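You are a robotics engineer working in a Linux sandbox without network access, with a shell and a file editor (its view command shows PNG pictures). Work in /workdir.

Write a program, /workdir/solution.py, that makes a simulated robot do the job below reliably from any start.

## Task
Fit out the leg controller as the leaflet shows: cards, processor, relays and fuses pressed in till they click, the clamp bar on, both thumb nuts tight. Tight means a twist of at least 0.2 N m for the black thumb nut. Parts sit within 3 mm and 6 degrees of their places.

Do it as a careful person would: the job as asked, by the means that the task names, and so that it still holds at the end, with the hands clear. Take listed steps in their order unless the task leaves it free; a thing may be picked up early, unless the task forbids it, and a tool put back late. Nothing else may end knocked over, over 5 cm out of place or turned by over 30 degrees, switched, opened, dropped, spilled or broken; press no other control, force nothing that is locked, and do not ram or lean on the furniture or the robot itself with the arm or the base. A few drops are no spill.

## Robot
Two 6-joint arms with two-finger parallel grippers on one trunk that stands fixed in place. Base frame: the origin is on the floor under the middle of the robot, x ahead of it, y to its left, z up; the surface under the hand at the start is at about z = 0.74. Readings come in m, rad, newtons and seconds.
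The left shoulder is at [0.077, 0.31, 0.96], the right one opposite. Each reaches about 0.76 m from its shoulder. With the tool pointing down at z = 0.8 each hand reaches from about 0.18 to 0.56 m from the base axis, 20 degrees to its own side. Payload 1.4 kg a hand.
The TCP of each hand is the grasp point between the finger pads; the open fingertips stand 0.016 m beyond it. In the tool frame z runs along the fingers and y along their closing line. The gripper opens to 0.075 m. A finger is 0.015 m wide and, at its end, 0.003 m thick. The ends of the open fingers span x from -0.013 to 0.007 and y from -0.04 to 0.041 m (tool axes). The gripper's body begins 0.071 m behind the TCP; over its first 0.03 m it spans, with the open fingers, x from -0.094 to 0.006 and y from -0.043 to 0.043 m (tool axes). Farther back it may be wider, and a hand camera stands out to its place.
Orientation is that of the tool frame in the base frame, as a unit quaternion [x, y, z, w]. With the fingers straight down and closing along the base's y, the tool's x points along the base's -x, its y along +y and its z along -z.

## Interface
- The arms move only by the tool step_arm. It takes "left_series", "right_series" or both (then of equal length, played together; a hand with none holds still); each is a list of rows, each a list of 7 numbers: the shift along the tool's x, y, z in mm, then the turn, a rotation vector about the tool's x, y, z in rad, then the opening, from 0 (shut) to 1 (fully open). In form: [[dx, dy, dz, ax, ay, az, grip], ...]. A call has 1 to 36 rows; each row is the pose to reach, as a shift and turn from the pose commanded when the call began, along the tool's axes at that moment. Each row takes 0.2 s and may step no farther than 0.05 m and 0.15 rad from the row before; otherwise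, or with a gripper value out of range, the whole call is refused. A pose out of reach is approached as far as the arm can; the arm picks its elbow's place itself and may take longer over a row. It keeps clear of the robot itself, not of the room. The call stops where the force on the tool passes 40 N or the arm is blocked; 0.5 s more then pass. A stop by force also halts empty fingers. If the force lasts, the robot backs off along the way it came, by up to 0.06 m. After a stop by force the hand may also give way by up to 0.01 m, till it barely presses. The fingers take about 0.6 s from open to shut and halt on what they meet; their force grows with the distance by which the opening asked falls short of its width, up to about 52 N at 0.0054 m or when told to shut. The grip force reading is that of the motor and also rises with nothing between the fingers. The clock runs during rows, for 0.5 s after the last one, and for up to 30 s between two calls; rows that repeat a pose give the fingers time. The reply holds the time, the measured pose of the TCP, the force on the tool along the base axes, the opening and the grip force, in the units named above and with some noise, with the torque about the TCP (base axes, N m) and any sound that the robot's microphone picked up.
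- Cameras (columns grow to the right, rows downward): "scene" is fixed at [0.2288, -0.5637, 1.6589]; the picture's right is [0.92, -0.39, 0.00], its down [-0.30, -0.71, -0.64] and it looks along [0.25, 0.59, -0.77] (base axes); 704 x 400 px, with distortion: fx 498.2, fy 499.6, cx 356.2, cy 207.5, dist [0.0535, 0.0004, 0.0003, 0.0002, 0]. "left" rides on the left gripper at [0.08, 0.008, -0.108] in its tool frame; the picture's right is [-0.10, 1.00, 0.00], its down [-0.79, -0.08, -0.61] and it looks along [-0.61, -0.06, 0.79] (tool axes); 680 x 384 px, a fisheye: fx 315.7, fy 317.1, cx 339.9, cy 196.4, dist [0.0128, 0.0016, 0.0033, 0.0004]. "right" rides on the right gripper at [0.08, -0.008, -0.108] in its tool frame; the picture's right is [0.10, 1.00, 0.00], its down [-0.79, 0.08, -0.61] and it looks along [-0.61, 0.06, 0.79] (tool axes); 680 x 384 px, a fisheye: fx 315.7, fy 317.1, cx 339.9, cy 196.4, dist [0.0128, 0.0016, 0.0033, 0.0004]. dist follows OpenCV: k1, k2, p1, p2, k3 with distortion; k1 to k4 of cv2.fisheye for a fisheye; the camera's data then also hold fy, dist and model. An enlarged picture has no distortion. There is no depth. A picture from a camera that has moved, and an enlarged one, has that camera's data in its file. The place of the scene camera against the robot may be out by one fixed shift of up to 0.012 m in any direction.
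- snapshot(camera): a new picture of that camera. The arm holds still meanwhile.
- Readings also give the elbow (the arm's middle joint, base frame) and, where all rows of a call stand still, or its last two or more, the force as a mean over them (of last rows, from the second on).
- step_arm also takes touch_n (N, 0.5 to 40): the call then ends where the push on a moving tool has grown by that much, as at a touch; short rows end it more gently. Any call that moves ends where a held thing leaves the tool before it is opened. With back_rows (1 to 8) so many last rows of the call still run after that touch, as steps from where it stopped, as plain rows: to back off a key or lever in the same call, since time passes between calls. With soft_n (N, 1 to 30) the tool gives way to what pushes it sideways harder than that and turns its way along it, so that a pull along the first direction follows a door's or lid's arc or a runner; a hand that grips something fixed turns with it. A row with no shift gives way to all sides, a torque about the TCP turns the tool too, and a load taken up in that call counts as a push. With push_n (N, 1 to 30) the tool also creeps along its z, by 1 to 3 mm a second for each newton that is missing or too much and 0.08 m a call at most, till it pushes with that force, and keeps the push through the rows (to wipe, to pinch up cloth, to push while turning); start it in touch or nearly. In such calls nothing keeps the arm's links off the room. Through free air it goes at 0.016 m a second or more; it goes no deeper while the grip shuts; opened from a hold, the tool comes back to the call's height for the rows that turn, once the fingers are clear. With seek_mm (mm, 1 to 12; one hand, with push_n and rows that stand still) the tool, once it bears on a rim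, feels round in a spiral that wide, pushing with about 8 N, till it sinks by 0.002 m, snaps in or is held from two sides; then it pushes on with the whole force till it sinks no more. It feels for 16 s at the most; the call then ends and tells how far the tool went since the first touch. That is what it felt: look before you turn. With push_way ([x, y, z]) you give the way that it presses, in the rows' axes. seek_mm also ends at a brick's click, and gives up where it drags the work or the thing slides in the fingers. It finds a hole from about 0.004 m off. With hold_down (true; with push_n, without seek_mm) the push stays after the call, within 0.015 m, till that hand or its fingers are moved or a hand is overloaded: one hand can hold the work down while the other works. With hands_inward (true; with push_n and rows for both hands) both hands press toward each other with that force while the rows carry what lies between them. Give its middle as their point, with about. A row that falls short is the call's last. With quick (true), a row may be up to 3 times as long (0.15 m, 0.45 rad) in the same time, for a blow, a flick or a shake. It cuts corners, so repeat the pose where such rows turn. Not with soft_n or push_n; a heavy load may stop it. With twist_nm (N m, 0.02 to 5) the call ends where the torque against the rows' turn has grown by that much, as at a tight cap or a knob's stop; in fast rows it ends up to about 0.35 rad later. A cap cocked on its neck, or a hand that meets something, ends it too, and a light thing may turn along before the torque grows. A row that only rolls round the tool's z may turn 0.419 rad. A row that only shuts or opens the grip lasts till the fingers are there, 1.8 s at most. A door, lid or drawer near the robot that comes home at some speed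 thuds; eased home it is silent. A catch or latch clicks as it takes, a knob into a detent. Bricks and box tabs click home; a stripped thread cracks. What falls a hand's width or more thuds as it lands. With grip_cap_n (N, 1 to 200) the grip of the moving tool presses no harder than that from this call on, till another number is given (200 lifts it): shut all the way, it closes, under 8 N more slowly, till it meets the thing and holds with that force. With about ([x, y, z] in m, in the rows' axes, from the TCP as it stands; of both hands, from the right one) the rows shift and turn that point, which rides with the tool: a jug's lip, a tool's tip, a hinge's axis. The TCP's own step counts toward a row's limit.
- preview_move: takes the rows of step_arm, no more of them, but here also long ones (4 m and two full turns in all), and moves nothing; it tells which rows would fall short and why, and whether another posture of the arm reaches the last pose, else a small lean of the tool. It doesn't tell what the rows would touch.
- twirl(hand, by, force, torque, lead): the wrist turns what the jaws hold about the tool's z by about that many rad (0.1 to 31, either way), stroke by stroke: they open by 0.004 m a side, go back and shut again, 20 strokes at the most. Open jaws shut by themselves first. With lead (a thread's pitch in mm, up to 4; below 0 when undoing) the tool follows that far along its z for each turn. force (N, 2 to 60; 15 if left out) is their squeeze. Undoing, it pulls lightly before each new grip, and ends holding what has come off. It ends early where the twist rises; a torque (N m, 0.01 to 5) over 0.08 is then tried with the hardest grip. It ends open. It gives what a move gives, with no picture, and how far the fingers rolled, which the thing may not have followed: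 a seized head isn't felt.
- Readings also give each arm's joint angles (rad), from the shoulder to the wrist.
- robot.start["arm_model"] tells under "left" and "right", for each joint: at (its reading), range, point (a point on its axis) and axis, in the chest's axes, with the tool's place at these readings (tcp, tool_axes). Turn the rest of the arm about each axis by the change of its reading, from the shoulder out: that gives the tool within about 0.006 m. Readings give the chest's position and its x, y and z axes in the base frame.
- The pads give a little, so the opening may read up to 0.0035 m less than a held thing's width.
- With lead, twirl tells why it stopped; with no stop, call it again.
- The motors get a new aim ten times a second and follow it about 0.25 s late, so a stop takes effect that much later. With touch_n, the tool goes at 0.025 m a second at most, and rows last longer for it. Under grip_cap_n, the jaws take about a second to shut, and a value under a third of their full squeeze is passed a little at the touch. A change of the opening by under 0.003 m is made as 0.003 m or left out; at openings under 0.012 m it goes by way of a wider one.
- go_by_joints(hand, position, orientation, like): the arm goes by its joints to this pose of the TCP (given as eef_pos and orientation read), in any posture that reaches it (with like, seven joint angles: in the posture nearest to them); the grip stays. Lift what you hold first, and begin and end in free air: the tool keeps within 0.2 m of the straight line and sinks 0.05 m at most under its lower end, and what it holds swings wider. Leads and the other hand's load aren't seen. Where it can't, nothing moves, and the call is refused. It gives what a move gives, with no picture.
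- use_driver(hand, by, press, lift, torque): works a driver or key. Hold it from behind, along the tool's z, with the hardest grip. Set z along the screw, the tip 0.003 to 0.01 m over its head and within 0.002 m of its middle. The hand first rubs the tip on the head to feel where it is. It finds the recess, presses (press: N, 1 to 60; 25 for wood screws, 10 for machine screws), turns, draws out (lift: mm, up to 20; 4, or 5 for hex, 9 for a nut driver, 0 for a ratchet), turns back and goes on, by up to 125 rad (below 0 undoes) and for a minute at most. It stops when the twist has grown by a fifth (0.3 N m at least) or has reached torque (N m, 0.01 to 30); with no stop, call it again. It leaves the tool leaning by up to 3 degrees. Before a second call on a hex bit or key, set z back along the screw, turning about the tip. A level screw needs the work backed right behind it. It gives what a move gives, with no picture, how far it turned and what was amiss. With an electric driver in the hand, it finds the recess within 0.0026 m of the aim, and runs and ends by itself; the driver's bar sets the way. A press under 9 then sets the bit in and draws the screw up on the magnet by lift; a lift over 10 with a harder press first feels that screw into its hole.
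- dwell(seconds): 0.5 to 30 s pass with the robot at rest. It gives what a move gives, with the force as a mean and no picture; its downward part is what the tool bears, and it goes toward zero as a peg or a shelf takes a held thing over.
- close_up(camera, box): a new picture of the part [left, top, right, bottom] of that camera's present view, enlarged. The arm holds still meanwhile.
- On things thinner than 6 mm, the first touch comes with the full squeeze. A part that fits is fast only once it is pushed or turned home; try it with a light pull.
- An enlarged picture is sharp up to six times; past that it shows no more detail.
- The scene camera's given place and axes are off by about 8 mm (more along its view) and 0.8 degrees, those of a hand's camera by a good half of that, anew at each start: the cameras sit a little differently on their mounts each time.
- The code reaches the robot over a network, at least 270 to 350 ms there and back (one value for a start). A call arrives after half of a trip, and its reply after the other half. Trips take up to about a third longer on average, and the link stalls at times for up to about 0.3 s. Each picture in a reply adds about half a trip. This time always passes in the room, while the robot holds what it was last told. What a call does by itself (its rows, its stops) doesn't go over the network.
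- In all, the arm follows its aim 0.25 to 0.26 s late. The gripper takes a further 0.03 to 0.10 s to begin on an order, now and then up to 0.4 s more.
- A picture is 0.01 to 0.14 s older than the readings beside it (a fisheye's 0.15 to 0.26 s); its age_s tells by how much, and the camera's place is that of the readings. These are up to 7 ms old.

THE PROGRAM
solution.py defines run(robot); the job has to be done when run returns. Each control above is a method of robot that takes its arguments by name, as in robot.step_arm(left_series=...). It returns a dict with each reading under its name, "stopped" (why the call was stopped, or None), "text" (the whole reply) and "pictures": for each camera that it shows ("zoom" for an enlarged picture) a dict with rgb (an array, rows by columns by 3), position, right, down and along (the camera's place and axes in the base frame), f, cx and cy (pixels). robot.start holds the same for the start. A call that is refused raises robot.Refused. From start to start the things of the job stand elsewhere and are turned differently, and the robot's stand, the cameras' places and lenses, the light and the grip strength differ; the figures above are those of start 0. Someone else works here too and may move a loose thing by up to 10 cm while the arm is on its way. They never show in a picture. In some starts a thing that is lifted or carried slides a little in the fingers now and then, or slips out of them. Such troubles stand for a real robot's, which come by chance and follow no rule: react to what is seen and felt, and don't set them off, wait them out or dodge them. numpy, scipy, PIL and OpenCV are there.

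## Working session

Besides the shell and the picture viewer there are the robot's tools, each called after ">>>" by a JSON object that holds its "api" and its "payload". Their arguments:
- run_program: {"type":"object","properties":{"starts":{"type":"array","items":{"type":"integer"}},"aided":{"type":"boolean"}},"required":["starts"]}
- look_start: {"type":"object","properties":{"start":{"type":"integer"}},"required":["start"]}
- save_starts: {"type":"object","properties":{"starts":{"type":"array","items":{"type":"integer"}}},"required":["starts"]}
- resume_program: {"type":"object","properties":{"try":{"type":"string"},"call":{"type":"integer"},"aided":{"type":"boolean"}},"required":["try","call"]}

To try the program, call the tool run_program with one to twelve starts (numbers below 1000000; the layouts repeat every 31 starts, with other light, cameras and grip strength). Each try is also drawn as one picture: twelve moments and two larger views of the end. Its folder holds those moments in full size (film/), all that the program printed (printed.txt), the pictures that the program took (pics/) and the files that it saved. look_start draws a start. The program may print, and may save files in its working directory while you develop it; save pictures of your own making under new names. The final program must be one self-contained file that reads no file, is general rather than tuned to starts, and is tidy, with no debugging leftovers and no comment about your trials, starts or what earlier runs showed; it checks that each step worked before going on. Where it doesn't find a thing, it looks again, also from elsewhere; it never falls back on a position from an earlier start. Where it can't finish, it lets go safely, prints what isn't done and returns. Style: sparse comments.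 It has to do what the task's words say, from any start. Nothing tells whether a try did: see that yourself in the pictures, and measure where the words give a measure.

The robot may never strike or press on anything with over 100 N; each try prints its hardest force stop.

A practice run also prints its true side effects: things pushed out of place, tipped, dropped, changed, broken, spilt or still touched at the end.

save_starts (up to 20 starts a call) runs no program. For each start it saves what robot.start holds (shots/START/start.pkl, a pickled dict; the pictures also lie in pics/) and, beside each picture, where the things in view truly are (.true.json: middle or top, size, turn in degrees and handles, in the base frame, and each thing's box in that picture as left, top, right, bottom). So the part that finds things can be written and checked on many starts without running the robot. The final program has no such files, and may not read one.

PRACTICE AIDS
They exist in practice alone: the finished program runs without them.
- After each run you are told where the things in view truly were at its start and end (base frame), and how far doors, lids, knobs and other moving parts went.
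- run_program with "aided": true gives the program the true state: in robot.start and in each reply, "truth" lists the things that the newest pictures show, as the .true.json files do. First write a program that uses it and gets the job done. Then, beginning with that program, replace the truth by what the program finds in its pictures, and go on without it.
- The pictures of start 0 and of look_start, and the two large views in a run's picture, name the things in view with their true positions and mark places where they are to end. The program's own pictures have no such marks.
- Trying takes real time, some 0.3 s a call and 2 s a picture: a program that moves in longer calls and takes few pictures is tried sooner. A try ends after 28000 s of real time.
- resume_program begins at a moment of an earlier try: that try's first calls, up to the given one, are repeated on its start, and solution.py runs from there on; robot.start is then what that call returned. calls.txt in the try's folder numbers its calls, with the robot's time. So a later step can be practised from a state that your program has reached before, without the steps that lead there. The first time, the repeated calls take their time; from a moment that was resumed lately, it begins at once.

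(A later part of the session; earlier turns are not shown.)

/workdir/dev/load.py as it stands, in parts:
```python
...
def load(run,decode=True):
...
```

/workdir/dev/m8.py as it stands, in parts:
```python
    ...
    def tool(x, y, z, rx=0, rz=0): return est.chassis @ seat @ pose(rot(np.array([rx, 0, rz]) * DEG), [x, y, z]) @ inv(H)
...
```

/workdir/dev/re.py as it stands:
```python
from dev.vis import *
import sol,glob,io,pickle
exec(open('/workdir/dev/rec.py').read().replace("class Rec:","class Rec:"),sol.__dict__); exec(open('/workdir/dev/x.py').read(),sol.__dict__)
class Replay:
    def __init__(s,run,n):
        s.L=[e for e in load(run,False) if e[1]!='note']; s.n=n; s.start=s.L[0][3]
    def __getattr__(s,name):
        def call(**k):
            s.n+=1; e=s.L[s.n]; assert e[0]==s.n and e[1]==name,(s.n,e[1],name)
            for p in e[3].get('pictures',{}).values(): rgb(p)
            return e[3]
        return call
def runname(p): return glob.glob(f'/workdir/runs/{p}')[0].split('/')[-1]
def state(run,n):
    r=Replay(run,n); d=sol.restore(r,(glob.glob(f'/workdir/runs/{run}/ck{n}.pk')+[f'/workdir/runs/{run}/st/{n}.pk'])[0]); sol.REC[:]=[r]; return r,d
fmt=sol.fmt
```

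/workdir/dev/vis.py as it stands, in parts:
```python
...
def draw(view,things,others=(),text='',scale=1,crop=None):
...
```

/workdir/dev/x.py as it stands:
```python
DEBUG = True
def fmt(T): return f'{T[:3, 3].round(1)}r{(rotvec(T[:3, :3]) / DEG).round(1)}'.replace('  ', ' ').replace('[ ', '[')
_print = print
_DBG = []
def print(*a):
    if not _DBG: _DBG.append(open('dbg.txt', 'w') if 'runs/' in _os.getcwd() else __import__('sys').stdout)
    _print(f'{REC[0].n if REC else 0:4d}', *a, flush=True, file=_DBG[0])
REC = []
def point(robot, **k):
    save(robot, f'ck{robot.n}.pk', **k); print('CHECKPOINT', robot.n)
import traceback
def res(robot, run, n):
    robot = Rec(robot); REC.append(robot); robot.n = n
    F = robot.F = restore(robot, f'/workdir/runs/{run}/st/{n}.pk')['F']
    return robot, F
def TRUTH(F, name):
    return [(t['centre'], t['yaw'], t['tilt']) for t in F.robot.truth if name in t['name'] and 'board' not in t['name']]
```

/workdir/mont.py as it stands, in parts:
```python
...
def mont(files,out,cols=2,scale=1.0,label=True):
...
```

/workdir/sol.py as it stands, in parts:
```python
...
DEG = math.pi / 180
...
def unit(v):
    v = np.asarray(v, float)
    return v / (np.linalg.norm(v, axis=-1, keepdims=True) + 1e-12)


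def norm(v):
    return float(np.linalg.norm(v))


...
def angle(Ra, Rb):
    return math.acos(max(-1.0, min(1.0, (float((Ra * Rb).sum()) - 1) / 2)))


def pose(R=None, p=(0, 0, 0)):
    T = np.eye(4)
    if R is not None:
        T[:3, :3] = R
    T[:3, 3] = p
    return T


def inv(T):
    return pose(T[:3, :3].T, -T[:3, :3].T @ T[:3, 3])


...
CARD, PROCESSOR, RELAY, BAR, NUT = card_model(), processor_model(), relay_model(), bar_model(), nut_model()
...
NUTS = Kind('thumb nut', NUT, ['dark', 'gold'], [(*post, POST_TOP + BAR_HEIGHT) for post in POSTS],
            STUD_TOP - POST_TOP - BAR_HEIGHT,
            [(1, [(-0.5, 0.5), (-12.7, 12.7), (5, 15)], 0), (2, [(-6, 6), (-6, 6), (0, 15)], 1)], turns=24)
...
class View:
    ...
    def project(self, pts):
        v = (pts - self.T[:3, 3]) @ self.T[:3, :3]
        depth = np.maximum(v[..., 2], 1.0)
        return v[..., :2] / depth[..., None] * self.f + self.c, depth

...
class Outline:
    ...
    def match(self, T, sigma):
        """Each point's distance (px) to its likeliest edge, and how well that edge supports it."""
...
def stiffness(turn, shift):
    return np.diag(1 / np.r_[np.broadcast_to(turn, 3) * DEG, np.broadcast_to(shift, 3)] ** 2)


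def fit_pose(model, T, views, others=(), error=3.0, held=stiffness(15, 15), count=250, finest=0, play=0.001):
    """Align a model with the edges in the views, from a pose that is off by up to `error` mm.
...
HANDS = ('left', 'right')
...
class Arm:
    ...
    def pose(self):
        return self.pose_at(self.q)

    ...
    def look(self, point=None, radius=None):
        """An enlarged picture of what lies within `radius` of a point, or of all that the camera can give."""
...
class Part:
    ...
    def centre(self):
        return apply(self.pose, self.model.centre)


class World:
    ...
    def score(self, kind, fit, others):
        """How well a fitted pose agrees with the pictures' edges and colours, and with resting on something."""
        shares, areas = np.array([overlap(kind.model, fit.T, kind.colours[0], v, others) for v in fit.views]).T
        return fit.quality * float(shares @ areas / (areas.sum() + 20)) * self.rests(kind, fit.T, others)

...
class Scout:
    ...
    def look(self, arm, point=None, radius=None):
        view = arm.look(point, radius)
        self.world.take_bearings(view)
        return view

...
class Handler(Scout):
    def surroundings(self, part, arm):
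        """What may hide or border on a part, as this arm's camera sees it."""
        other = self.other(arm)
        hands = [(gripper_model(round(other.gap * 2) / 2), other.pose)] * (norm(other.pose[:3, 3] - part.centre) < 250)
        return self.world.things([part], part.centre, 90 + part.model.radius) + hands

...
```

View /workdir/tmp/a.png

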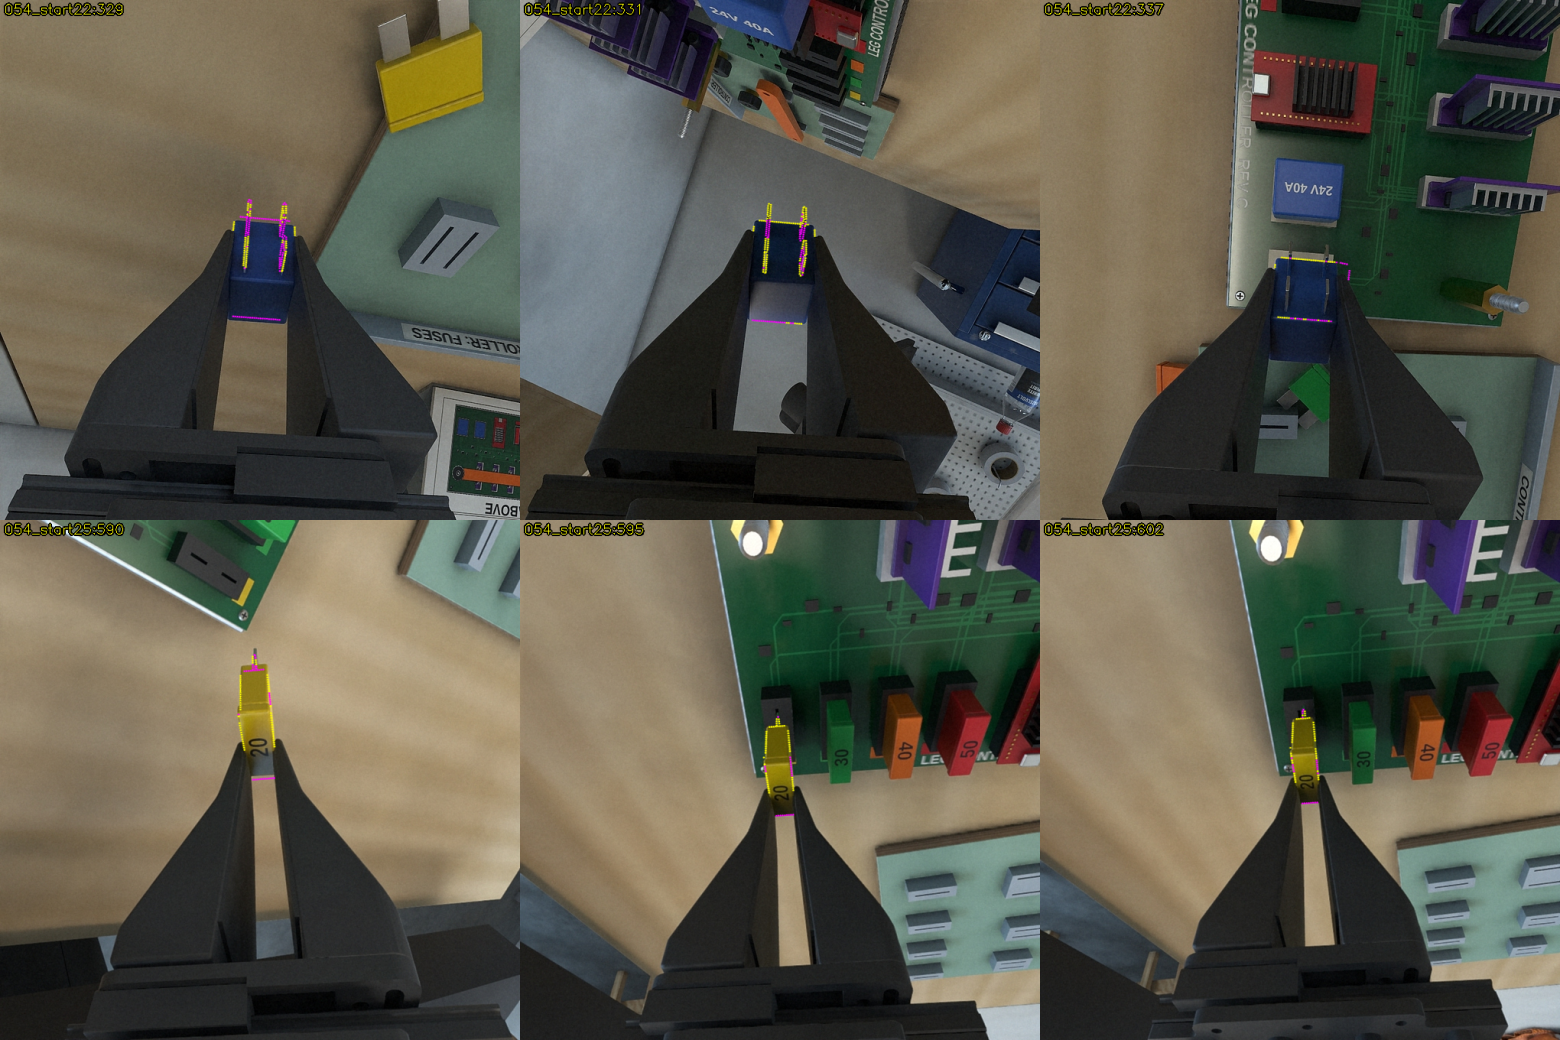

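```bash
cd /workdir && export OMP_NUM_THREADS=1 OPENBLAS_NUM_THREADS=1; cat dev/tr.py; python3 - <<'E'
from dev.re import *
L=[e for e in load('054_start25',False) if e[1]!='note']
for n in (595,602,606):
    for t in L[n][3].get('truth') or []:
        if 'yellow' in t['name'] or 'chassis' in t['name']: print(n,t)
E
```

```text
# python3 -m dev.tr RUN a b hand : readings and leads between two calls
from dev.re import *
run,a,b=sys.argv[1],int(sys.argv[2]),int(sys.argv[3]); h=sys.argv[4]
L=[e for e in load(run,False) if e[1]!='note']
for n in range(a,b+1):
    _,name,k,r=L[n]
    if name=='close_up':
        print(n,'pic',[(t['name'],t['centre'],t['yaw'],t['tilt']) for t in r.get('truth',[]) if len(sys.argv)>5 and sys.argv[5] in t['name'] and 'board' not in t['name']]); continue
    rows=k.get(h+'_series')
    print(n,name,len(rows) if rows else '',np.array(rows[-1][:3]).round(1) if rows else '',(np.array(r[h+'_eef_pos'])*1000).round(1),r.get(h+'_mean force',r[h+'_contact_force']),round(r[h+'_finger_gap']*1000,1),{a:b for a,b in k.items() if 'series' not in a and a not in('push_way','like','position','orientation')},(r['stopped'] or '')[:60])
595 {'name': 'leg controller chassis', 'centre': [0.497, 0.001, 0.785], 'size': [0.24, 0.15, 0.09], 'yaw': -9.0, 'tilt': 0, 'foot_top_z': [0.74, 0.83]}
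595 {'name': 'yellow blade fuse', 'centre': [0.392, -0.018, 0.802], 'size': [0.009, 0.029, 0.032], 'yaw': -9.0, 'tilt': 7, 'foot_top_z': [0.784, 0.82]}
602 {'name': 'leg controller chassis', 'centre': [0.497, 0.001, 0.785], 'size': [0.24, 0.15, 0.09], 'yaw': -9.0, 'tilt': 0, 'foot_top_z': [0.74, 0.83]}
602 {'name': 'yellow blade fuse', 'centre': [0.393, -0.019, 0.792], 'size': [0.009, 0.029, 0.032], 'yaw': -8.0, 'tilt': 6, 'foot_top_z': [0.774, 0.81]}
606 {'name': 'leg controller chassis', 'centre': [0.497, 0.001, 0.785], 'size': [0.24, 0.15, 0.09], 'yaw': -9.0, 'tilt': 0, 'foot_top_z': [0.74, 0.83]}
606 {'name': 'yellow blade fuse', 'centre': [0.393, -0.02, 0.792], 'size': [0.009, 0.029, 0.032], 'yaw': -9.0, 'tilt': 7, 'foot_top_z': [0.774, 0.81]}
```

```bash
cd /workdir && export OMP_NUM_THREADS=1 OPENBLAS_NUM_THREADS=1; cat > dev/tilt.py <<'E'
# true tilt at the first landing of each part, tries needed, and the hold corrections before it
from dev.re import *
import re as _re
from collections import Counter
rows=[]
for run in sorted(glob.glob('/workdir/runs/'+sys.argv[1])):
    lines=open(run+'/dbg.txt').read().split('\n'); run=run.split('/')[-1]
    L=[e for e in load(run,False) if e[1]!='note']
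    hist=[]; kind=None; cur=None; last=None
    for l in lines:
        m=_re.match(r'\s*(\d+)\s+(\w+)(.*)',l)
        if not m: continue
        n,w,rest=int(m[1]),m[2],m[3]
        if w=='plan': kind=_re.match(r' ([a-z ]+?) [\di]',rest)[1]
        if w=='shut': hist=[rest.strip()]; cur=None
        if w in('hold','rehold') and '[' in rest and cur is None: hist.append(rest.strip())
        if w=='offset': last=n
        if w=='landed':
            if cur is None:
                key=kind.split()[0] if 'fuse' in kind else kind.split()[-1]
                r=L[last][3]; tr=[t for t in r.get('truth') or [] if key in t['name'] and 'board' not in t['name']]
                p=min([np.array(r[h+'_eef_pos']) for h in HANDS if h+'_eef_pos' in r] or [np.zeros(3)],key=lambda p:p[2])
                tr=[t for t in tr if t['foot_top_z'][0]>0.776]
                t=max(tr,key=lambda t:t['centre'][2]) if tr else None
                cur=[run,n,kind,t and t['tilt'],0,hist]; rows.append(cur)
            cur[4]+=1
print(len(rows))
for k in ('card','processor','relay','fuse','bar','nut'):
    R=[r for r in rows if k in r[2]]
    print(k,'tilt',sorted(Counter(r[3] for r in R if r[3] is not None).items()),'tries',sorted(Counter(r[4] for r in R).items()))
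for r in rows:
    if (r[3] or 0)>=3 or r[4]>=3: print(*r[:5],' | '.join(r[5])[:230])
E
python3 -m dev.tilt '054*'
```

```text
170
card tilt [(0, 27), (1, 20), (2, 1)] tries [(1, 44), (2, 4)]
processor tilt [(0, 4), (1, 7), (2, 1)] tries [(1, 10), (2, 1), (3, 1)]
relay tilt [(0, 14), (1, 10), (131, 1)] tries [(1, 21), (2, 2), (3, 1), (15, 1)]
fuse tilt [(0, 8), (1, 20), (2, 15), (3, 3), (4, 1), (5, 1), (7, 1)] tries [(1, 37), (2, 9), (4, 1), (15, 1), (18, 1)]
bar tilt [(0, 5), (1, 4), (2, 2), (3, 1)] tries [(1, 12)]
nut tilt [(0, 4), (1, 12), (2, 4), (3, 2), (7, 1), (10, 1)] tries [(1, 20), (2, 2), (3, 2)]
054_start11 673 yellow fuse 3 1 28.3 28.8 | 0.27 0.69 146 [-3.  0.1 0.2]r[0.1 -0.9 0. ] 28.3
054_start13 693 thumb nut 3 1 24.3 25.4
054_start16 631 green fuse 1 18 29.3 28.8 | 0.27 0.27 161 [0.8 0.2 -0.3]r[0.1 1.3 0. ] 29.1 | 0.61 [-0.5 0.2 1.5]r[0.5 -3.2 11.1]
054_start16 1092 clamp bar 3 1 19.0 20.0 | 0.82 0.86 266 [-1.  0.1 -0.3]r[0. -0.6 0.4] 19.0
054_start16 1133 thumb nut 10 2 24.8 25.4 | 0.4 0.41 169 [0.9 -1.5 -0. ]r[-6.9 -4.  0. ] 24.8
054_start17 674 thumb nut 1 3 24.6 25.4
054_start21 600 yellow fuse 4 4 8.4 8.6 | 0.24 0.33 87 [0.2 1.7 -0.1]r[-3.8 -0.3 0. ] 8.4
054_start22 343 relay 131 15 21.1 22.0 | 0.51 0.54 188 [-0.1 -1.4 0.6]r[-0.3 0. -0.1] 21.1 | 0.54 [-1.7 28.8 29.3]r[93.8 -97.8 39.8] | 0.23 0.35 70 [-0.4 -0.2 -0.2]r[-0. -1.8 -0.1] 21.1
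054_start23 649 yellow fuse 3 1 8.3 8.6 | 0.36 0.36 77 [-0.2 -0.8 -0.2]r[-4.1 0.1 -0.1] 8.3
054_start24 593 yellow fuse 3 1 28.2 28.8 | 0.67 0.69 145 [1.1 -0. -0.6]r[0. 1. -0.] 28.2
054_start24 868 thumb nut 3 1 24.7 25.4
054_start25 461 orange fuse 5 1 28.3 28.8 | 0.27 0.36 140 [0.2 -1.4 0.5]r[-0.2 -3.5 0. ] 28.3
054_start25 599 yellow fuse 7 15 8.3 8.6 | 0.33 0.41 99 [0.1 0.2 -1.5]r[6.2 0.4 -0.2] 8.3
054_start25 1061 thumb nut 7 1 24.8 25.4 | 0.44 0.46 143 [1.3 -1.6 -0.6]r[-5.9 -5.9 -0. ] 24.8
054_start25 1230 thumb nut 1 3 24.4 25.4 | 0.36 0.39 176 [-0.8 2.4 -0.1]r[0.4 0.1 -0. ] 24.4
054_start7 231 processor 0 3 24.7 26.0 | 0.45 0.48 173 [-1.3 -0.1 0.2]r[-0.  0.5 0.1] 24.7
054_start7 338 relay 0 3 21.2 22.0 | 0.71 0.71 130 [0.1 -1.1 1.7]r[-0.5 -0.5 -0.1] 21.1
```

```bash
cd /workdir && export OMP_NUM_THREADS=1 OPENBLAS_NUM_THREADS=1; cat > dev/tk.py <<'E'
# translation-only vs free fits at each look at a held part that brought a turn
from dev.re import *
import re as _re
for run in sorted(glob.glob('/workdir/runs/'+sys.argv[1])):
    lines=open(run+'/dbg.txt').read().split('\n'); run=run.split('/')[-1]
    L=None
    for l in lines:
        m=_re.match(r'\s*(\d+)\s+hold (\S+) (\S+) (\d+) \[(.*)\]r\[(.*)\]',l)
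        if not m: continue
        n=int(m[1]); rv=np.array(m[6].split(),float)
        if norm(rv)<2: continue
        r,d=state(run,n-1); F=d['F']; arm=F.arms[HANDS.index(r.L[n][2]['camera'])]; part=arm.part
        view=F.look(arm); model,tool,others=part.model,arm.pose,F.surroundings(part,arm)
        x,y,z=tool[:3,:3].T; along=np.outer(y,y); across=np.eye(3)-along; ray=unit(across@(part.centre-view.T[:3,3]))
        out=[]
        for turn in (0.4,7.5):
            held=np.linalg.inv(np.block([[(0.15*DEG)**2*across+(turn*DEG)**2*along,0*along],[0*along,2.5**2*(across-0.8*np.outer(ray,ray))+0.16*along]]))
            fit=fit_pose(model,part.pose,[view],others,2.5,held); out+=[round(F.world.score(part.kind,fit,others),2),round(fit.quality,2),round(angle(fit.T[:3,:3],part.pose[:3,:3])/DEG,1)]
        key=part.kind.name.split()[0] if 'fuse' in part.kind.name else part.kind.name.split()[-1]
        tr=[t for t in r.L[n][3].get('truth') or [] if key in t['name'] and 'board' not in t['name']]
        t=min(tr,key=lambda t:norm(np.array(t['centre'])*1000-part.centre)) if tr else {}
        tl=lambda T: round(math.degrees(math.acos(np.clip(T[2,2],-1,1))),1)
        print(run[-7:],n,part.kind.name,m[2],m[3],m[4],'slid',out[:3],'turned',out[3:],'tilt before',tl(part.pose),'after',tl(fit.T),'true',t.get('tilt'))
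E
python3 -m dev.tk '054*' 2>&1 | sed 's/np.float64//g' | cut -c1-190
```

```text
start11 741 thumb nut 0.37 0.49 140 slid [(0.48), (0.68), 1.1] turned [(0.49), (0.69), 2.2] tilt before 4.5 after 2.4 true 1
start13 453 orange fuse 0.54 0.54 81 slid [(0.54), (0.8), 0.3] turned [(0.54), (0.8), 2.8] tilt before 44.6 after 43.5 true 44
start13 1239 thumb nut 0.44 0.6 132 slid [(0.59), (0.85), 2.7] turned [(0.6), (0.86), 3.3] tilt before 20.6 after 23.8 true 25
 586       pushed? 0.08 0.3 [-17.5   6.    0.3]
start15 586 yellow fuse 0.04 0.6 124 slid [(0.05), (0.13), 0.1] turned [(0.04), (0.13), 12.0] tilt before 32.5 after 44.4 true 29
start15 621 yellow fuse 0.61 0.62 110 slid [(0.61), (0.81), 1.3] turned [(0.63), (0.83), 2.0] tilt before 98.3 after 100.1 true 99
start15 759 thumb nut 0.45 0.47 140 slid [(0.46), (0.7), 1.6] turned [(0.47), (0.71), 2.4] tilt before 3.2 after 0.8 true 1
 947       pushed? 0.41 0.43 [1.  0.9 0.8]
start15 947 thumb nut 0.38 0.43 144 slid [(0.41), (0.69), 1.6] turned [(0.44), (0.74), 2.4] tilt before 2.0 after 0.5 true 1
start16 602 green fuse 0.18 0.34 156 slid [(0.17), (0.59), 0.3] turned [(0.17), (0.58), 0.3] tilt before 58.4 after 58.3 true 58
start16 1120 thumb nut 0.4 0.41 169 slid [(0.32), (0.59), 0.1] turned [(0.33), (0.57), 8.1] tilt before 2.1 after 10.0 true 1
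start16 1319 thumb nut 0.5 0.5 135 slid [(0.49), (0.72), 1.6] turned [(0.51), (0.76), 2.5] tilt before 2.6 after 0.4 true 1
start17 902 thumb nut 0.29 0.5 140 slid [(0.5), (0.72), 2.0] turned [(0.5), (0.72), 3.7] tilt before 2.2 after 1.7 true 1
start19 261 relay 0.78 0.8 165 slid [(0.8), (0.9), 0.5] turned [(0.8), (0.91), 2.1] tilt before 91.1 after 89.0 true 90
start19 279 relay 0.39 0.6 162 slid [(0.66), (0.76), 0.4] turned [(0.61), (0.7), 4.8] tilt before 25.6 after 27.6 true 27
start19 281 relay 0.36 0.59 128 slid [(0.55), (0.63), 1.7] turned [(0.59), (0.66), 3.8] tilt before 0.5 after 3.9 true 4
start19 566 yellow fuse 0.11 0.26 103 slid [(0.29), (0.47), 0.5] turned [(0.27), (0.45), 6.6] tilt before 90.0 after 96.3 true 91
start21 589 yellow fuse 0.24 0.33 87 slid [(0.36), (0.62), 0.5] turned [(0.33), (0.57), 3.9] tilt before 81.2 after 80.7 true 82
start23 261 processor 0.33 0.64 102 slid [(0.42), (0.53), 0.7] turned [(0.62), (0.73), 8.7] tilt before 0.4 after 8.3 true 8
start23 637 yellow fuse 0.36 0.36 77 slid [(0.36), (0.7), 0.1] turned [(0.36), (0.71), 4.3] tilt before 70.8 after 71.0 true 71
start23 769 thumb nut 0.4 0.47 164 slid [(0.45), (0.68), 1.0] turned [(0.47), (0.71), 2.1] tilt before 2.6 after 1.2 true 4
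start23 1246 thumb nut 0.4 0.41 150 slid [(0.4), (0.56), 0.3] turned [(0.41), (0.57), 2.7] tilt before 94.2 after 95.2 true 95
start24 525 green fuse 0.22 0.43 144 slid [(0.64), (0.81), 0.3] turned [(0.43), (0.58), 12.6] tilt before 44.6 after 56.0 true 45
start24 527 green fuse 0.36 0.73 150 slid [(0.35), (0.43), 0.0] turned [(0.74), (0.86), 13.4] tilt before 82.5 after 82.5 true 82
start25 365 red fuse 0.31 0.38 152 slid [(0.33), (0.4), 0.7] turned [(0.38), (0.46), 6.2] tilt before 102.5 after 96.6 true 98
start25 455 orange fuse 0.27 0.36 140 slid [(0.35), (0.4), 0.4] turned [(0.38), (0.43), 4.3] tilt before 0.6 after 4.0 true 5
start25 486 green fuse 0.41 0.44 198 slid [(0.31), (0.55), 0.9] turned [(0.32), (0.57), 2.8] tilt before 89.3 after 86.6 true 89
start25 590 yellow fuse 0.33 0.41 99 slid [(0.44), (0.67), 0.7] turned [(0.41), (0.66), 5.3] tilt before 33.8 after 32.0 true 35
start25 1050 thumb nut 0.44 0.46 143 slid [(0.46), (0.64), 0.2] turned [(0.46), (0.64), 7.5] tilt before 0.4 after 7.4 true 1
1261       pushed? 0.38 0.42 [-0.2  1.5 -0. ]
start25 1261 thumb nut 0.24 0.42 110 slid [(0.36), (0.58), 0.6] turned [(0.42), (0.67), 6.0] tilt before 0.4 after 5.6 true 8
_start7 703 clamp bar 0.36 0.77 246 slid [(0.68), (0.74), 2.9] turned [(0.76), (0.83), 4.3] tilt before 3.9 after 0.4 true 0
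```

```bash
cd /workdir && sed -n 382,545p runs/054_start23/dbg.txt | cut -c1-170 | grep -v -E 'anchored|way \[|gone'
```

```text
 751 time clamp bar 1412 102
 756     inspect thumb nut 0.41 0.82 [587.3 269.2 748.6]r[ 3.  -3.1 -121.1] 3 [ 0.6  0.5 -3.7]
 756   plan thumb nut 2.6 ('left', '[1.6 -2.8 21.7]r[-139.3  80.4  37.3]', 25.4, '[582.7 269.6 772.9]r[1.2 146.6 -1.7]')
 758     sight 0.65 115 0.72 526 [ 4.4 -1.1 -4. ] 0.4
 762     sight 0.62 107 0.69 472 [ 0.4 -0.5 -1.4] 0.3
 765     miss [-0.  -1.1 -0.5]
 766     shut 24.8 25.4
 768     lifted [-0.18  0.31 -0.83]
 769     hold 0.4 0.47 164 [1.7 -2.6 3.1]r[-1.6 -1.2 0. ] 24.8
 769   bring left 2.1 2.1 False
 771     hold 0.41 0.41 126  24.8
 771     offset [-2.3 -7. 41.6]r[-0.4 -0. -0. ]
 775     hold 0.43 0.42 115  24.8
 775     offset [0.6 0.3 22. ]r[0.3 0. -0. ]
 780     landed [0.3 1.9 7.2]r[0.5 0.1 -0. ] [0. 0.]
 784     offset [0.4 1.2 6.4]r[0.6 0.1 -0. ]
 791     inspect thumb nut 0.36 0.76 [565.6 39.5 826.6]r[0.2 -1.4 -24.5] 1 [-1.2  0.7  1.3]
 791   stands [-0.3 0.3 8.3]r[1.4 0.1 -0. ]
 791     tighten left 16 [3.6 -6.2 21.7]r[-129.1  73.9  53.5]
 793     sight 0.57 128 0.82 465 [ 4.1  2.9 -4.4] 0.1
 793 TROUBLE Trouble the thumb nut is not on its stud 
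 799     inspect thumb nut 0.44 0.77 [566.5 39.3 823.1]r[-2.9 2. 85.7] 3 [-3.1 -2.5  0.9]
 799   stands [0.2 0.7 4.8]r[0.8 -3.1 0. ]
 799     tighten left 16 [3.6 -6.2 21.7]r[-129.1  73.9  53.5]
 801     sight 0.59 128 0.85 455 [ 3.5  2.9 -1.3] 0.1
 801 TROUBLE Trouble the thumb nut is not on its stud 
 807     inspect thumb nut 0.42 0.78 [567.1 39.6 823.7]r[0.  6.7 155.2] 5 [-2.6 -2.3  1.9]
 807   stands [0.2 0.5 5.4]r[-0.5 -4.8 -0. ]
 807     tighten left 16 [3.6 -6.2 21.7]r[-129.1  73.9  53.5]
 809     sight 0.57 124 0.85 459 [ 2.8  2.6 -2.3] 0.1
 809 TROUBLE Trouble the thumb nut is not on its stud 
 815     inspect thumb nut 0.42 0.79 [569.  40.3 823. ]r[ 3.  -4.4 -178.8] 3 [-1.3 -1.8  1.6]
 815   stands [-0.4 1.5 4.7]r[2.3 -2.5 0. ]
 815     tighten left 16 [3.6 -6.2 21.7]r[-129.1  73.9  53.5]
 817     sight 0.6 126 0.85 456 [ 1.6  2.1 -1.7] 0.0
 817     nut [-2.3 1.4 2.9]r[-0. -0. -0.]
 822     sight 0.19 117 0.55 389 [-2.3 -1.   0.6] 0.1
 822     sight 0.72 116 0.79 378 [-0.   0.   4.1] 0.0
 822     nut [-0. -0. 7.]r[0. 0. -0.]
 828     stroke 0 7.0 24.8 0.06 False
 835     stroke 1 6.7 24.8 -0.01 False
 841     stroke 2 6.4 24.8 0.01 False
 845     sight 0.71 117 0.74 363 [ 0.4  0.4 -1. ] 0.1
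 845     nut [-0.5 0.4 6. ]r[0.  0.1 -0. ]
 849     stroke 3 6.0 24.8 0.04 False
 856     stroke 4 5.7 24.4 0.02 False
 864     stroke 5 5.5 25.1 0.03 False
 868     sight 0.67 109 0.76 352 [ 0.2  0.2 -0.7] 0.1
 868     nut [-0.2 0.2 5.3]r[-0.  0.1 0. ]
 873     stroke 6 5.3 24.8 0.05 False
 879     stroke 7 5.0 24.4 0.03 False
 887     stroke 8 4.7 24.8 -0.02 False
 891     sight 0.65 110 0.74 351 [ 0.2  0.4 -0.9] 0.1
 891     nut [-0.4 0.2 4.4]r[-0. 0. 0.]
 894     stroke 9 4.4 25.1 0.0 False
 900     stroke 10 4.1 24.4 0.07 False
 907     stroke 11 3.8 24.8 0.01 False
 911     sight 0.67 112 0.8 355 [-0.2 -0.  -0.7] 0.1
 911     nut [0.1 -0.2 3.7]r[-0.1 0.  0. ]
 915     stroke 12 3.7 24.8 0.04 False
 921     stroke 13 3.4 24.8 0.02 False
 928     stroke 14 3.2 24.4 0.06 False
 932     sight 0.62 111 0.77 353 [ 0.4  0.4 -1. ] 0.1
 932     nut [-0.5 0.4 2.7]r[-0.  0.1 0. ]
 937     stroke 15 2.7 24.8 0.03 False
 945     stroke 16 2.5 25.1 0.05 False
 951     stroke 17 2.2 24.8 0.06 False
 955     sight 0.67 110 0.8 352 [ 0.4  0.3 -0.8] 0.1
 955     nut [-0.3 0.3 2. ]r[-0.  0.1 0. ]
 974     twists [0.08, 0.08, 0.09, 0.02, 0.09, 0.07, 0.08, 0.06, 0.09, 0.05, 0.03, 0.06, 0.07, 0.11, 0.0, 0.01, -0.02]
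 997     twists [0.06, -0.02, 0.01, 0.03, 0.07, 0.06, 0.06, 0.02, 0.05, 0.06, 0.06, -0.01, 0.05, 0.03, 0.04, 0.02, 0.03]
1019     twists [0.03, 0.08, 0.06, 0.06, 0.03, 0.04, 0.07, 0.04, 0.09, 0.08, 0.0, 0.02, 0.02, 0.05, 0.04, 0.07, 0.04]
1023     sight 0.68 110 0.79 351 [ 0.4  0.4 -0.8] 0.1
1023     nut [-0.4 0.4 1.1]r[-0.  0.1 0. ]
1043     twists [0.09, 0.03, 0.05, 0.06, 0.04, 0.05, 0.08, 0.14, 0.07, 0.08, 0.1, 0.13, 0.1, 0.1, 0.07, 0.09, 0.13]
1048 TROUBLE Trouble the fingers did not get round the thumb nut 
1056     inspect thumb nut 0.44 0.79 [568.7 39.1 819.4]r[-3.1 -7.8 47.9] 8 [ 0.1 -0.1 -0.1]
1056   stands [-0.5 1.4 1.1]r[8.1 1.2 -0.1]
1056     tighten left 16 [3.6 -6.2 21.7]r[-129.1  73.9  53.5]
1058     sight 0.54 126 0.78 465 [-0.2 -0.1  0.1] 0.1
1058     nut [0.1 -0.2 1.2]r[0.  0.1 -0. ]
1062     sight 0.66 114 0.84 387 [ 0.7  0.4 -0.5] 0.2
1062     nut [-0.5 0.7 0.7]r[0.1 0.1 -0. ]
1067     stroke 0 0.7 24.4 0.18 True
1076     twists [0.24, 0.33, 0.45, 0.55]
1080     sight 0.5 118 0.74 408 [ 0.8 -0.1 -0.1] 0.4
1080     nut [0. 0.9 0.7]r[0.4 -0.  0. ]
1080 time thumb nut 2051 123
1084     inspect thumb nut 0.36 0.65 [642.8 314. 740.1]r[0.5 -1. -6.1] 4 [ 1.6 -0.4 -1.7]
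1084   plan thumb nut inf None
1084     shifts [(np.float64(9.8), array([ 11., -11.])), (np.float64(9.9), array([11., 11.])), (np.float64(10.1), array([14., -6.])), (np.float64(10.1), array([14.,  6.])
1084     drag left [643. 314. 755.] [ 11. -11.   0.] [638.6 309.8 771.6]r[108.7 112.  17.4]
1086     sight 0.67 112 0.68 549 [-0.2  1.8  0.3] 0.1
1091     sight 0.67 108 0.65 532 [0.1 0.5 1.6] 0.1
1106     inspect thumb nut 0.11 0.26 [645.8 304.1 749.9]r[-20.8 -87.1 -77. ] 89 [-7.4  8.5  1.5]
1108     inspect thumb nut 0.06 0.7 [649. 303.7 749.8]r[28.8 -113.5 -93.2] 108 [-5.2  7.5 -0.8]
1108 TROUBLE Lost the thumb nut is not where it was 
1118    cand dark [641. 319. 756.] 0.77 3 [0.61]
1122     inspect thumb nut 0.4 0.74 [639.8 318.2 742.5]r[-1.6 -3.6 153.4] 2 [0.2 0.7 1.4]
1122   plan thumb nut inf None
1122     shifts [(np.float64(10.0), array([ 0., 75.])), (np.float64(10.7), array([ 0., 90.])), (np.float64(11.0), array([14., -6.])), (np.float64(11.1), array([15.,  0.])
1122     drag left [639. 318. 755.] [ 0. 75.  0.] [636.6 312.8 771.8]r[94. 126.3 21.6]
1124     sight 0.66 93 0.71 496 [-0.6  0.7  3.8] 0.5
1130     sight 0.68 79 0.74 444 [-0.7  0.9 -0.2] 0.3
1147     inspect thumb nut 0.42 0.84 [643.5 390.3 742.2]r[ 4.2  0.7 -170.9] 1 [ 5.  -1.4 -1.9]
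1147   plan thumb nut inf None
1147     shifts [(np.float64(2.8), array([-60.,   0.])), (np.float64(2.9), array([-75.,   0.])), (np.float64(3.0), array([-55.,  23.])), (np.float64(3.0), array([-69.,  2
1147     drag left [643. 390. 755.] [-60.   0.   0.] [639. 386.1 771.8]r[108.7 112.  17.4]
1149     sight 0.69 116 0.72 546 [ 1.  -1.   1.4] 0.3
1153     sight 0.71 111 0.7 532 [-0.1 -0.2 -0.5] 0.1
1166     inspect thumb nut 0.0 0.8 [584.2 378.5 753.4]r[-54.4 139. -31.1] 150 [ 1.1 -8.8 -1.4]
1166 TROUBLE Lost the thumb nut is not where it was 
1176    cand dark [593. 426. 752.] 0.74 3 [0.67]
1180     inspect thumb nut 0.58 0.52 [601.9 429.6 753.9]r[-30.8 -93.1 69.3] 0 [-0.7  0.   2. ]
1180   plan thumb nut inf None
1180     shifts [(np.float64(2.1), array([-42., -17.])), (np.float64(2.2), array([-32., -32.])), (np.float64(2.3), array([-45.,   0.])), (np.float64(2.3), array([-60.,   
1180     drag left [593. 425. 765.] [-42. -17.   0.] [592.9 421.3 782.1]r[116.3 118.  5.3]
1182     sight 0.76 87 0.71 300 [-0.3  0.5  1.9] 0.4
1186     sight 0.75 90 0.71 300 [ 0.2 -0.1 -0. ] 0.4
1199     inspect thumb nut 0.04 0.83 [553. 412.3 749.1]r[-50.4  -7.3 -127.3] 150 [6.2 4.8 0.4]
1199 TROUBLE Lost the thumb nut is not where it was 
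1209    cand dark [566. 413. 753.] 0.42 3 [0.09]
1209    cand dark [580. 419. 745.] 0.31 3 [0.57]
1213     inspect thumb nut 0.39 0.7 [574.8 422.2 757.1]r[-178.5  -2.5  2.4] 3 [-0.6  1.1  3.3]
1213   plan thumb nut 7.4 ('left', '[-2.7 -2.7 -2.7]r[-35.2 -14.6 -131.2]', 25.4, '[572.1 424.8 758.3]r[56.7 142.6 -14.1]')
1215       pushed? 0.31 0.37 [ 1.3 -2.1 -2.3]
1215     sight 0.73 155 0.71 358 [-0.2  0.1  0.7] 0.1
1219       pushed? 0.35 0.29 [ 7.4 -7.6 -0.6]
1219     sight 0.79 141 0.74 346 [-0.5  0.5  0.1] 0.1
1224     miss [ 0.   1.6 -0.8]
1225     shut 24.4 25.4
1227     lifted [-0.38 -0.25 -0.92]
1228     hold 0.45 0.45 167 [0. -0. -0.4]r[-0.2 0.2 -0. ] 24.4
1228   bring left inf 5.2 ('[-3.7 3.7 17.8]r[159.8 -66.2 21. ]', '[363.3 95.9 855.1]r[63.2 86.6 -88.9]')
```

```bash
cd /workdir && sed -n 392,412p runs/054_start17/dbg.txt | cut -c1-170 | grep -v -E 'anchored|way \[|gone'; echo; sed -n 415,423p runs/054_start7/dbg.txt | cut -c1-170;  echo; sed -n 111,150p runs/054_start23/dbg.txt | cut -c1-170| grep -v -E 'anchored|way \[|gone'; sed -n '/^def fit_pose/,/^def best_fit/p' src/30_vision.py
```

```text
 860 time thumb nut 1651 98
 864     inspect thumb nut 0.4 0.62 [645. 254.5 737.8]r[-1.4 -4.5 -21.5] 2 [ 0.3 -0.2 -1.7]
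 864   plan thumb nut 5.7 ('left', '[-3.2 -0.8 21.7]r[-19.6 148.9  5.3]', 25.4, '[640.1 255.7 761.9]r[7.7 145.5 -4.8]')
 866     sight 0.89 44 0.81 146 [-1.7 -1.  -0.7] 0.1
 870     sight 0.95 21 0.35 45 [-0.6 -0.  -0.2] 0.0
 875     miss [-4.4  1.2  0.1]
 875 TROUBLE Trouble the fingers did not get round the thumb nut 
 883     inspect thumb nut 0.33 0.47 [646.6 253.3 737.1]r[-0.7 -4.4 -57.6] 1 [ 1.8 -1.1 -3.5]
 885     inspect thumb nut 0.27 0.8 [646. 252.1 735.1]r[ 2.8  -5.5 -147. ] 2 [ 1.2 -2.3 -5.5]
 887     inspect thumb nut 0.38 0.61 [644.9 253.5 737.4]r[2.1 -2. -58.8] 3 [ 0.1 -1.4 -3.2]
 887   plan thumb nut 5.4 ('left', '[-1.9 -3.3 22.7]r[-76.4 132.3 20.5]', 25.4, '[639.9 253.1 762.8]r[-1.3 147.3  1.4]')
 889     sight 0.88 44 0.78 156 [-1.5  0.4 -0.7] 0.3
 893     sight 0.93 22 0.4 51 [-0.5 -0.6 -0. ] 0.0
 898     miss [-3.2 -1.6  1.4]
 899     shut 24.3 25.4
 901     lifted [-0.31 -0.38 -0.91]
 902     hold 0.29 0.5 140 [1.6 2.9 -2.5]r[-3.2 1.9 0. ] 24.3
 902   bring left 1.3 1.3 False

 895 time thumb nut 1844 104
 899     inspect thumb nut 0.12 0.81 [580.1 320.7 752.6]r[1.3 -0.2 112.9] 7 [-0.4 -0.8  2.3]
 901     inspect thumb nut 0.05 0 [580.7 322. 751.9]r[-2.2  5. -155. ] 8 [0.4 0.2 1.7]
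 901 TROUBLE Lost the thumb nut is not where it was 
 911    cand dark [559. 271. 759.] 0.88 3 [0.61]
 915     inspect thumb nut 0.41 0.78 [560.1 269.8 750.7]r[-3.6  2.2 178.5] 1 [ 0.3 -0.9 -1. ]
 915   plan thumb nut 7.1 ('left', '[5.2 5.2 21.6]r[140.8 58.3 -58.3]', 25.4, '[553.9 265.3 772.8]r[-51.5 125.4 18.3]')
 917     sight 0.73 119 0.76 467 [-0.4  0.   0.8] 0.5
 920     sight 0.77 112 0.74 415 [-0.2  0.4 -0.4] 0.4

 223 time motor card 436 45
 227     inspect processor 0.65 0.58 [510.5 -230.3 758.2]r[0.1 0.1 0.1] 180 [-0.3 -8.2  1.5]
 227   plan processor 0.9 ('right', '[0. -5.7 23.1]r[-119.3 119.3  15.7]', 18.0, '[510.6 -236.1 781.1]r[-119.3 119.2  15.9]')
 229     sight 0.78 138 0.84 702 [0.  1.2 0.4] 0.1
 232     sight 0.78 137 0.85 652 [-0.2 -1.1 -0.4] 0.1
 235     miss [-0.5  0.8  0.7]
 236     shut 26.7 18.0
 238     lifted [-0.27 -0.34 -0.78]
 239     hold 0.64 0.61 117  26.7
 239   bring right 0.4 0.4 False
 241     hold 0.6 0.6 121  26.7
 241     offset [-1.8 -1.4 34. ]r[-0.1 -0.1 0.2]
 245     hold 0.57 0.57 118  26.7
 245     offset [1.3 -0.6 14.3]r[-0.1 -0.2 0. ]
 251     landed [-0.3 0.5 6.6]r[0.1 0.2 0.3] [0. 0.]
 254     offset [-0.1 -0.1 4.8]r[-0.3 0.1 0. ]
 255     press 13 [0.3 -1. -3.2]r[0. 0.3 0. ]
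 256     press 16 [0.5 -0.8 -3.2]r[-0.1 0.3 0. ]
 257     press 19 [0.5 -0.5 -3.1]r[0.2 0.8 -0. ]
 258     press 22 [0.7 -0.3 -3.2]r[-0.2 0.4 0. ]
 259     press 25 [0.8 -0.4 -3.3]r[-0.2 0.4 -0. ]
 261     hold 0.33 0.64 102 [-0.1 1.2 0.4]r[8.7 0. -0. ] 16.8
 261     offset [0.1 -0.2 3.8]r[8.2 0.2 0. ]
 268     inspect processor 0.49 0.28 [472.4 -68.5 775.3]r[6.7 -7.2 -96.1] 1 [ 0.4  0.6 -0.6]
 268   stands [-0.1 -0.1 3.3]r[8.7 0.2 -0. ]
 279     press 13 [0. 0. -4.]r[-0.1 0.1 0.2]
 280     press 16 [0.4 -0.1 -3.7]r[0. 0.1 0.3]
 281     press 19 [0.  0.2 -3.6]r[-0.2 0.3 0.2]
 282     press 22 [0.5 0.4 -3.8]r[-0.1 -0.3 0.1]
 283     press 25 [0.4 0.3 -3.1]r[-0.2 0.3 0.1]
 289     inspect processor 0.55 0.55 [472.3 -68.9 775.1]r[6.3 -5.2 -95.9] 2 [-0.1 -0.4 -0.2]
 289 TROUBLE Trouble the processor is not home 
 295     inspect processor 0.55 0.55 [472.2 -68.9 775.1]r[6.2 -5.3 -95.9] 0 [-0.1 -0.1  0. ]
 295   stands [0.2 -0.5 3.1]r[7.2 1. 0.3]
 306     press 13 [-1.3 -1.6 -2.8]r[0.3 -0.2 -0.1]
 307     press 16 [-1.3 -1.6 -2.4]r[0.5 -0.3 -0. ]
 308     press 19 [-1.2 -1.7 -2.5]r[0.1 -0.2 -0.1]
def fit_pose(model, T, views, others=(), error=3.0, held=stiffness(15, 15), count=250, finest=0, play=0.001):
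    """Align a model with the edges in the views, from a pose that is off by up to `error` mm.

    The information matrix `held` draws it to that first pose. Each view may itself be off by about `play` mm.
    """
    start, views = T, [copy.copy(v) for v in views]
    scales = [v.f / v.project(apply(T, model.centre))[1] for v in views]
    strayed = np.zeros(2 * len(views))
    prior = np.eye(6 + len(strayed)) / play ** 2
    prior[:6, :6] = held
    while True:
        last = error * max(scales) <= 4.5 * 2 ** finest
        outlines = []
        for i, (view, s) in enumerate(zip(views, scales)):
            k = int(np.clip(round(math.log2(max(error * s, 1) / 5)), finest, 4))
            o = Outline(view, model, T, others, count if last else count * 2 // 3, 1.2 * 2 ** (0.7 * k))
            if len(o.pts) >= 4:
                reach = int(np.clip(error * s / 2 ** k + 1, 3, 16))
                o.search(T, k, reach)
                outlines.append((o, k, reach, np.r_[:6, 6 + 2 * i, 7 + 2 * i]))
        if not outlines:
            return Fit(T, apply(T, model.centre), views)
        for width in (0.6, 0.45, 0.3, 0.2, 0.2):
            centre = apply(T, model.centre)
            H, g = np.zeros(prior.shape), np.zeros(len(prior))
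            for o, k, reach, i in outlines:
                r, support, uv, depth = o.match(T, max(0.8, width * reach) * 2 ** k)
                push = o.gradient(uv, depth)
                J = np.c_[np.cross(apply(T, o.pts) - centre, push), push, -push @ o.view.T[:3, :2]]
                w = support * o.weight * min(1.0, 60 / len(r)) / (0.5 * 2 ** k) ** 2
                H[np.ix_(i, i)] += J.T @ (J * w[:, None])
                g[i] += J.T @ (r * w)
            away = np.r_[rotvec(start[:3, :3] @ T[:3, :3].T), apply(start, model.centre) - centre, -strayed]
            d = np.linalg.solve(H + prior, g + prior @ away)
            T = shifted(turned(T, d[:3], centre), d[3:6])
            strayed += d[6:]
            for view, shift in zip(views, d[6:].reshape(-1, 2)):
                view.T = shifted(view.T, view.T[:3, :2] @ shift)
        if last:
            break
        error *= 0.5
    good = sum((o.match(T, 1.2 * 2 ** k)[1] * o.weight).sum() for o, k, _, _ in outlines)
    seen = sum(o.weight.sum() for o, _, _, _ in outlines)
    info = H[:6, :6] - H[:6, 6:] @ np.linalg.solve((H + prior)[6:, 6:], H[6:, :6])
    return Fit(T, apply(T, model.centre), views, good / seen, seen, info)


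def best_fit(model, starts, views, others=(), error=3.0, count=250, **options):
```

```bash
cd /workdir && export OMP_NUM_THREADS=1 OPENBLAS_NUM_THREADS=1; cat dev/zz.py; cat dev/nt.py | head -30; grep -n "^def draw" -A22 dev/vis.py
```

```text
# python3 -m dev.zz RUN:call ... : zoomed plain and drawn picture of the held part
from dev.re import *
ims=[]
for a in sys.argv[1:]:
    run,n=a.split(':'); n=int(n); run=runname(run+'*') if '_' not in run else run
    r,d=state(run,n-1); F=d['F']; k=r.L[n][2]; arm=F.arms[HANDS.index(k['camera'])]
    view=F.look(arm)
    held=[a.part for a in F.arms if a.part]
    part=held[0] if held else min(F.world.parts,key=lambda p:norm(p.centre-arm.pose[:3,3]))
    others=F.surroundings(part,arm)
    uv=view.project(part.centre[None])
    uv=np.array(uv[0] if isinstance(uv,tuple) else uv).reshape(-1)[:2]
    pic=rgb(r.L[n][3]['pictures']['zoom'])
    H=pic.shape[0]; s=H//7
    for im in (pic[...,::-1].copy(),draw(view,[(part.model,part.pose),(CHASSIS,F.world.chassis)],others,'')):
        f=im.shape[0]/H
        u,v=(uv*f).astype(int); ss=int(s*f)
        ims.append(cv2.resize(im[max(v-ss,0):v+ss,max(u-ss,0):u+ss],(600,600),interpolation=cv2.INTER_CUBIC))
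    print(a,H,fmt(inv(part.held)), fmt(part.pose), round(sol.yaw_of(part.pose)/DEG,1), round(sol.yaw_of(F.world.chassis)/DEG,1), F.world.chassis[:3,3].round(1), part.centre.round(1))
mont(ims,'/workdir/tmp/a.png',2)
# python3 -m dev.nt RUN a b hand : readings with twist
from dev.re import *
run,a,b=sys.argv[1],int(sys.argv[2]),int(sys.argv[3]); h=sys.argv[4]
L=[e for e in load(run,False) if e[1]!='note']
for n in range(a,b+1):
    _,name,k,r=L[n]
    if name=='close_up':
        print(n,'pic',[(t['centre'],t['yaw']) for t in r.get('truth',[]) if 'nut' in t['name']]); continue
    rows=k.get(h+'_series'); T=tool_pose(r,h)
    print(n,len(rows) if rows else name,T[:3,3].round(1),'yaw %.0f lean %.0f'%(math.degrees(math.atan2(T[1,1],T[0,1])),math.degrees(math.acos(-T[2,2]))),np.round(r.get(h+'_mean force',r[h+'_contact_force'])),r[h+'_wrist_torque'],round(r[h+'_finger_gap']*1000,1),(r['stopped'] or '')[:40])
11:def draw(view,things,others=(),text='',scale=1,crop=None):
12-    im=np.clip(view.levels[0],0,255).astype(np.uint8)[...,::-1].copy()
13-    if scale!=1: im=cv2.resize(im,None,fx=scale,fy=scale,interpolation=cv2.INTER_CUBIC)
14-    for i,(m,T) in enumerate(things):
15-        o=Outline(view,m,T,list(others)+[t for j,t in enumerate(things) if j!=i],2500)
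16-        if len(o.pts)<1: continue
17-        o.search(T,0,3); r,s,uv,_=o.match(T,1.2)
18-        for p,q in zip((uv+.5)*scale-.5,s):
19-            cv2.circle(im,(int(round(p[0]*16)),int(round(p[1]*16))),10,(0,255,255) if q>.3 else (255,0,255),-1,cv2.LINE_AA,4)
20-    if crop is not None:
21-        x0,y0,x1,y1=[int(c*scale) for c in crop]; im=im[max(y0,0):y1,max(x0,0):x1].copy()
22-    cv2.putText(im,str(text),(5,18),0,0.6,(0,0,0),4);cv2.putText(im,str(text),(5,18),0,0.6,(0,255,255),1)
23-    return im
24-def calibrate(build,P,items,free=None,iters=6,error0=4,prior=None,verbose=True,count=1200,reg=3):
25-    """items: list of [view,T,others,(args)]; adjusts P and each T"""
26-    names=[k for k in P if free is None or k in free]; P0=dict(P)
27-    args=[tuple(i[3]) if len(i)>3 else () for i in items]
28-    for it in range(iters):
29-        M={}
30-        for a in set(args):
31-            m=build(P,*a); dV=[];dS=[]
32-            for k in names:
33-                Q=dict(P);Q[k]+=.01; m2=build(Q,*a); dV.append((m2.verts-m.verts)/.01); dS.append((m2.soft-m.soft)/.01)
```

```bash
cd /workdir && export OMP_NUM_THREADS=1 OPENBLAS_NUM_THREADS=1; cat > dev/zn.py <<'E'
# zoomed plain pictures and refitted outline of the nut nearest the hand
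from dev.re import *
ims=[]
for a in sys.argv[1:]:
    run,n=a.split(':'); n=int(n)
    r,d=state(run,n-1); F=d['F']; k=r.L[n][2]; arm=F.arms[HANDS.index(k['camera'])]
    view=F.look(arm)
    part=min([p for p in F.world.parts if p.kind is NUTS and p.seat is None],key=lambda p:norm(p.centre-arm.pose[:3,3]))
    others=F.surroundings(part,arm)
    fit=fit_pose(NUT,part.pose,[view],others,4,stiffness(1,6))
    uv=view.project(fit.centre[None])[0][0]; s=int(20*view.f/norm(fit.centre-view.T[:3,3]))
    u,v=uv.astype(int); crop=(u-s,v-s,u+s,v+s); sc=380/(2*s)
    im=np.clip(view.levels[0],0,255)[max(v-s,0):v+s,max(u-s,0):u+s,::-1]
    ims.append(cv2.resize((255*(im/255)**0.55).astype(np.uint8),(380,380),interpolation=cv2.INTER_CUBIC))
    ims.append(cv2.resize(draw(view,[(NUT,fit.T)],others,a[4:],sc,crop),(380,380)))
    print(a,round(fit.quality,2),(fit.centre-part.centre).round(1),fmt(fit.T))
mont(ims,'/workdir/tmp/a.png',4)
E
python3 -m dev.zn 054_start23:791 054_start23:793 054_start23:845 054_start23:769 054_start23:756 054_start17:864
```

```text
054_start23:791 0.47 [-1.6  0.2  0.9] [565.1 39.1 826.2]r[1.2  0.1 -95.6]
054_start23:793 0.55 [ 4.2  2.7 -4.5] [569.6 42.2 822.1]r[-0.5 -0.4 -24.2]
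054_start23:845 0.71 [ 0.2  0.2 -1. ] [568.2 39.9 824.2]r[0.3  0.1 -96.6]
054_start23:769 0.74 [-3.  -0.2  3. ] [587.4 266.7 786.8]r[-1.2  -3.3 -120.4]
054_start23:756 0.6 [-2.2 -0.1 -2.9] [584.7 269. 749.4]r[ 6.2  -1.1 -118.8]
054_start17:864 0.81 [-0.4 -1.4 -0. ] [644.1 253.2 739.5]r[-5.4  3. 169.1]
```

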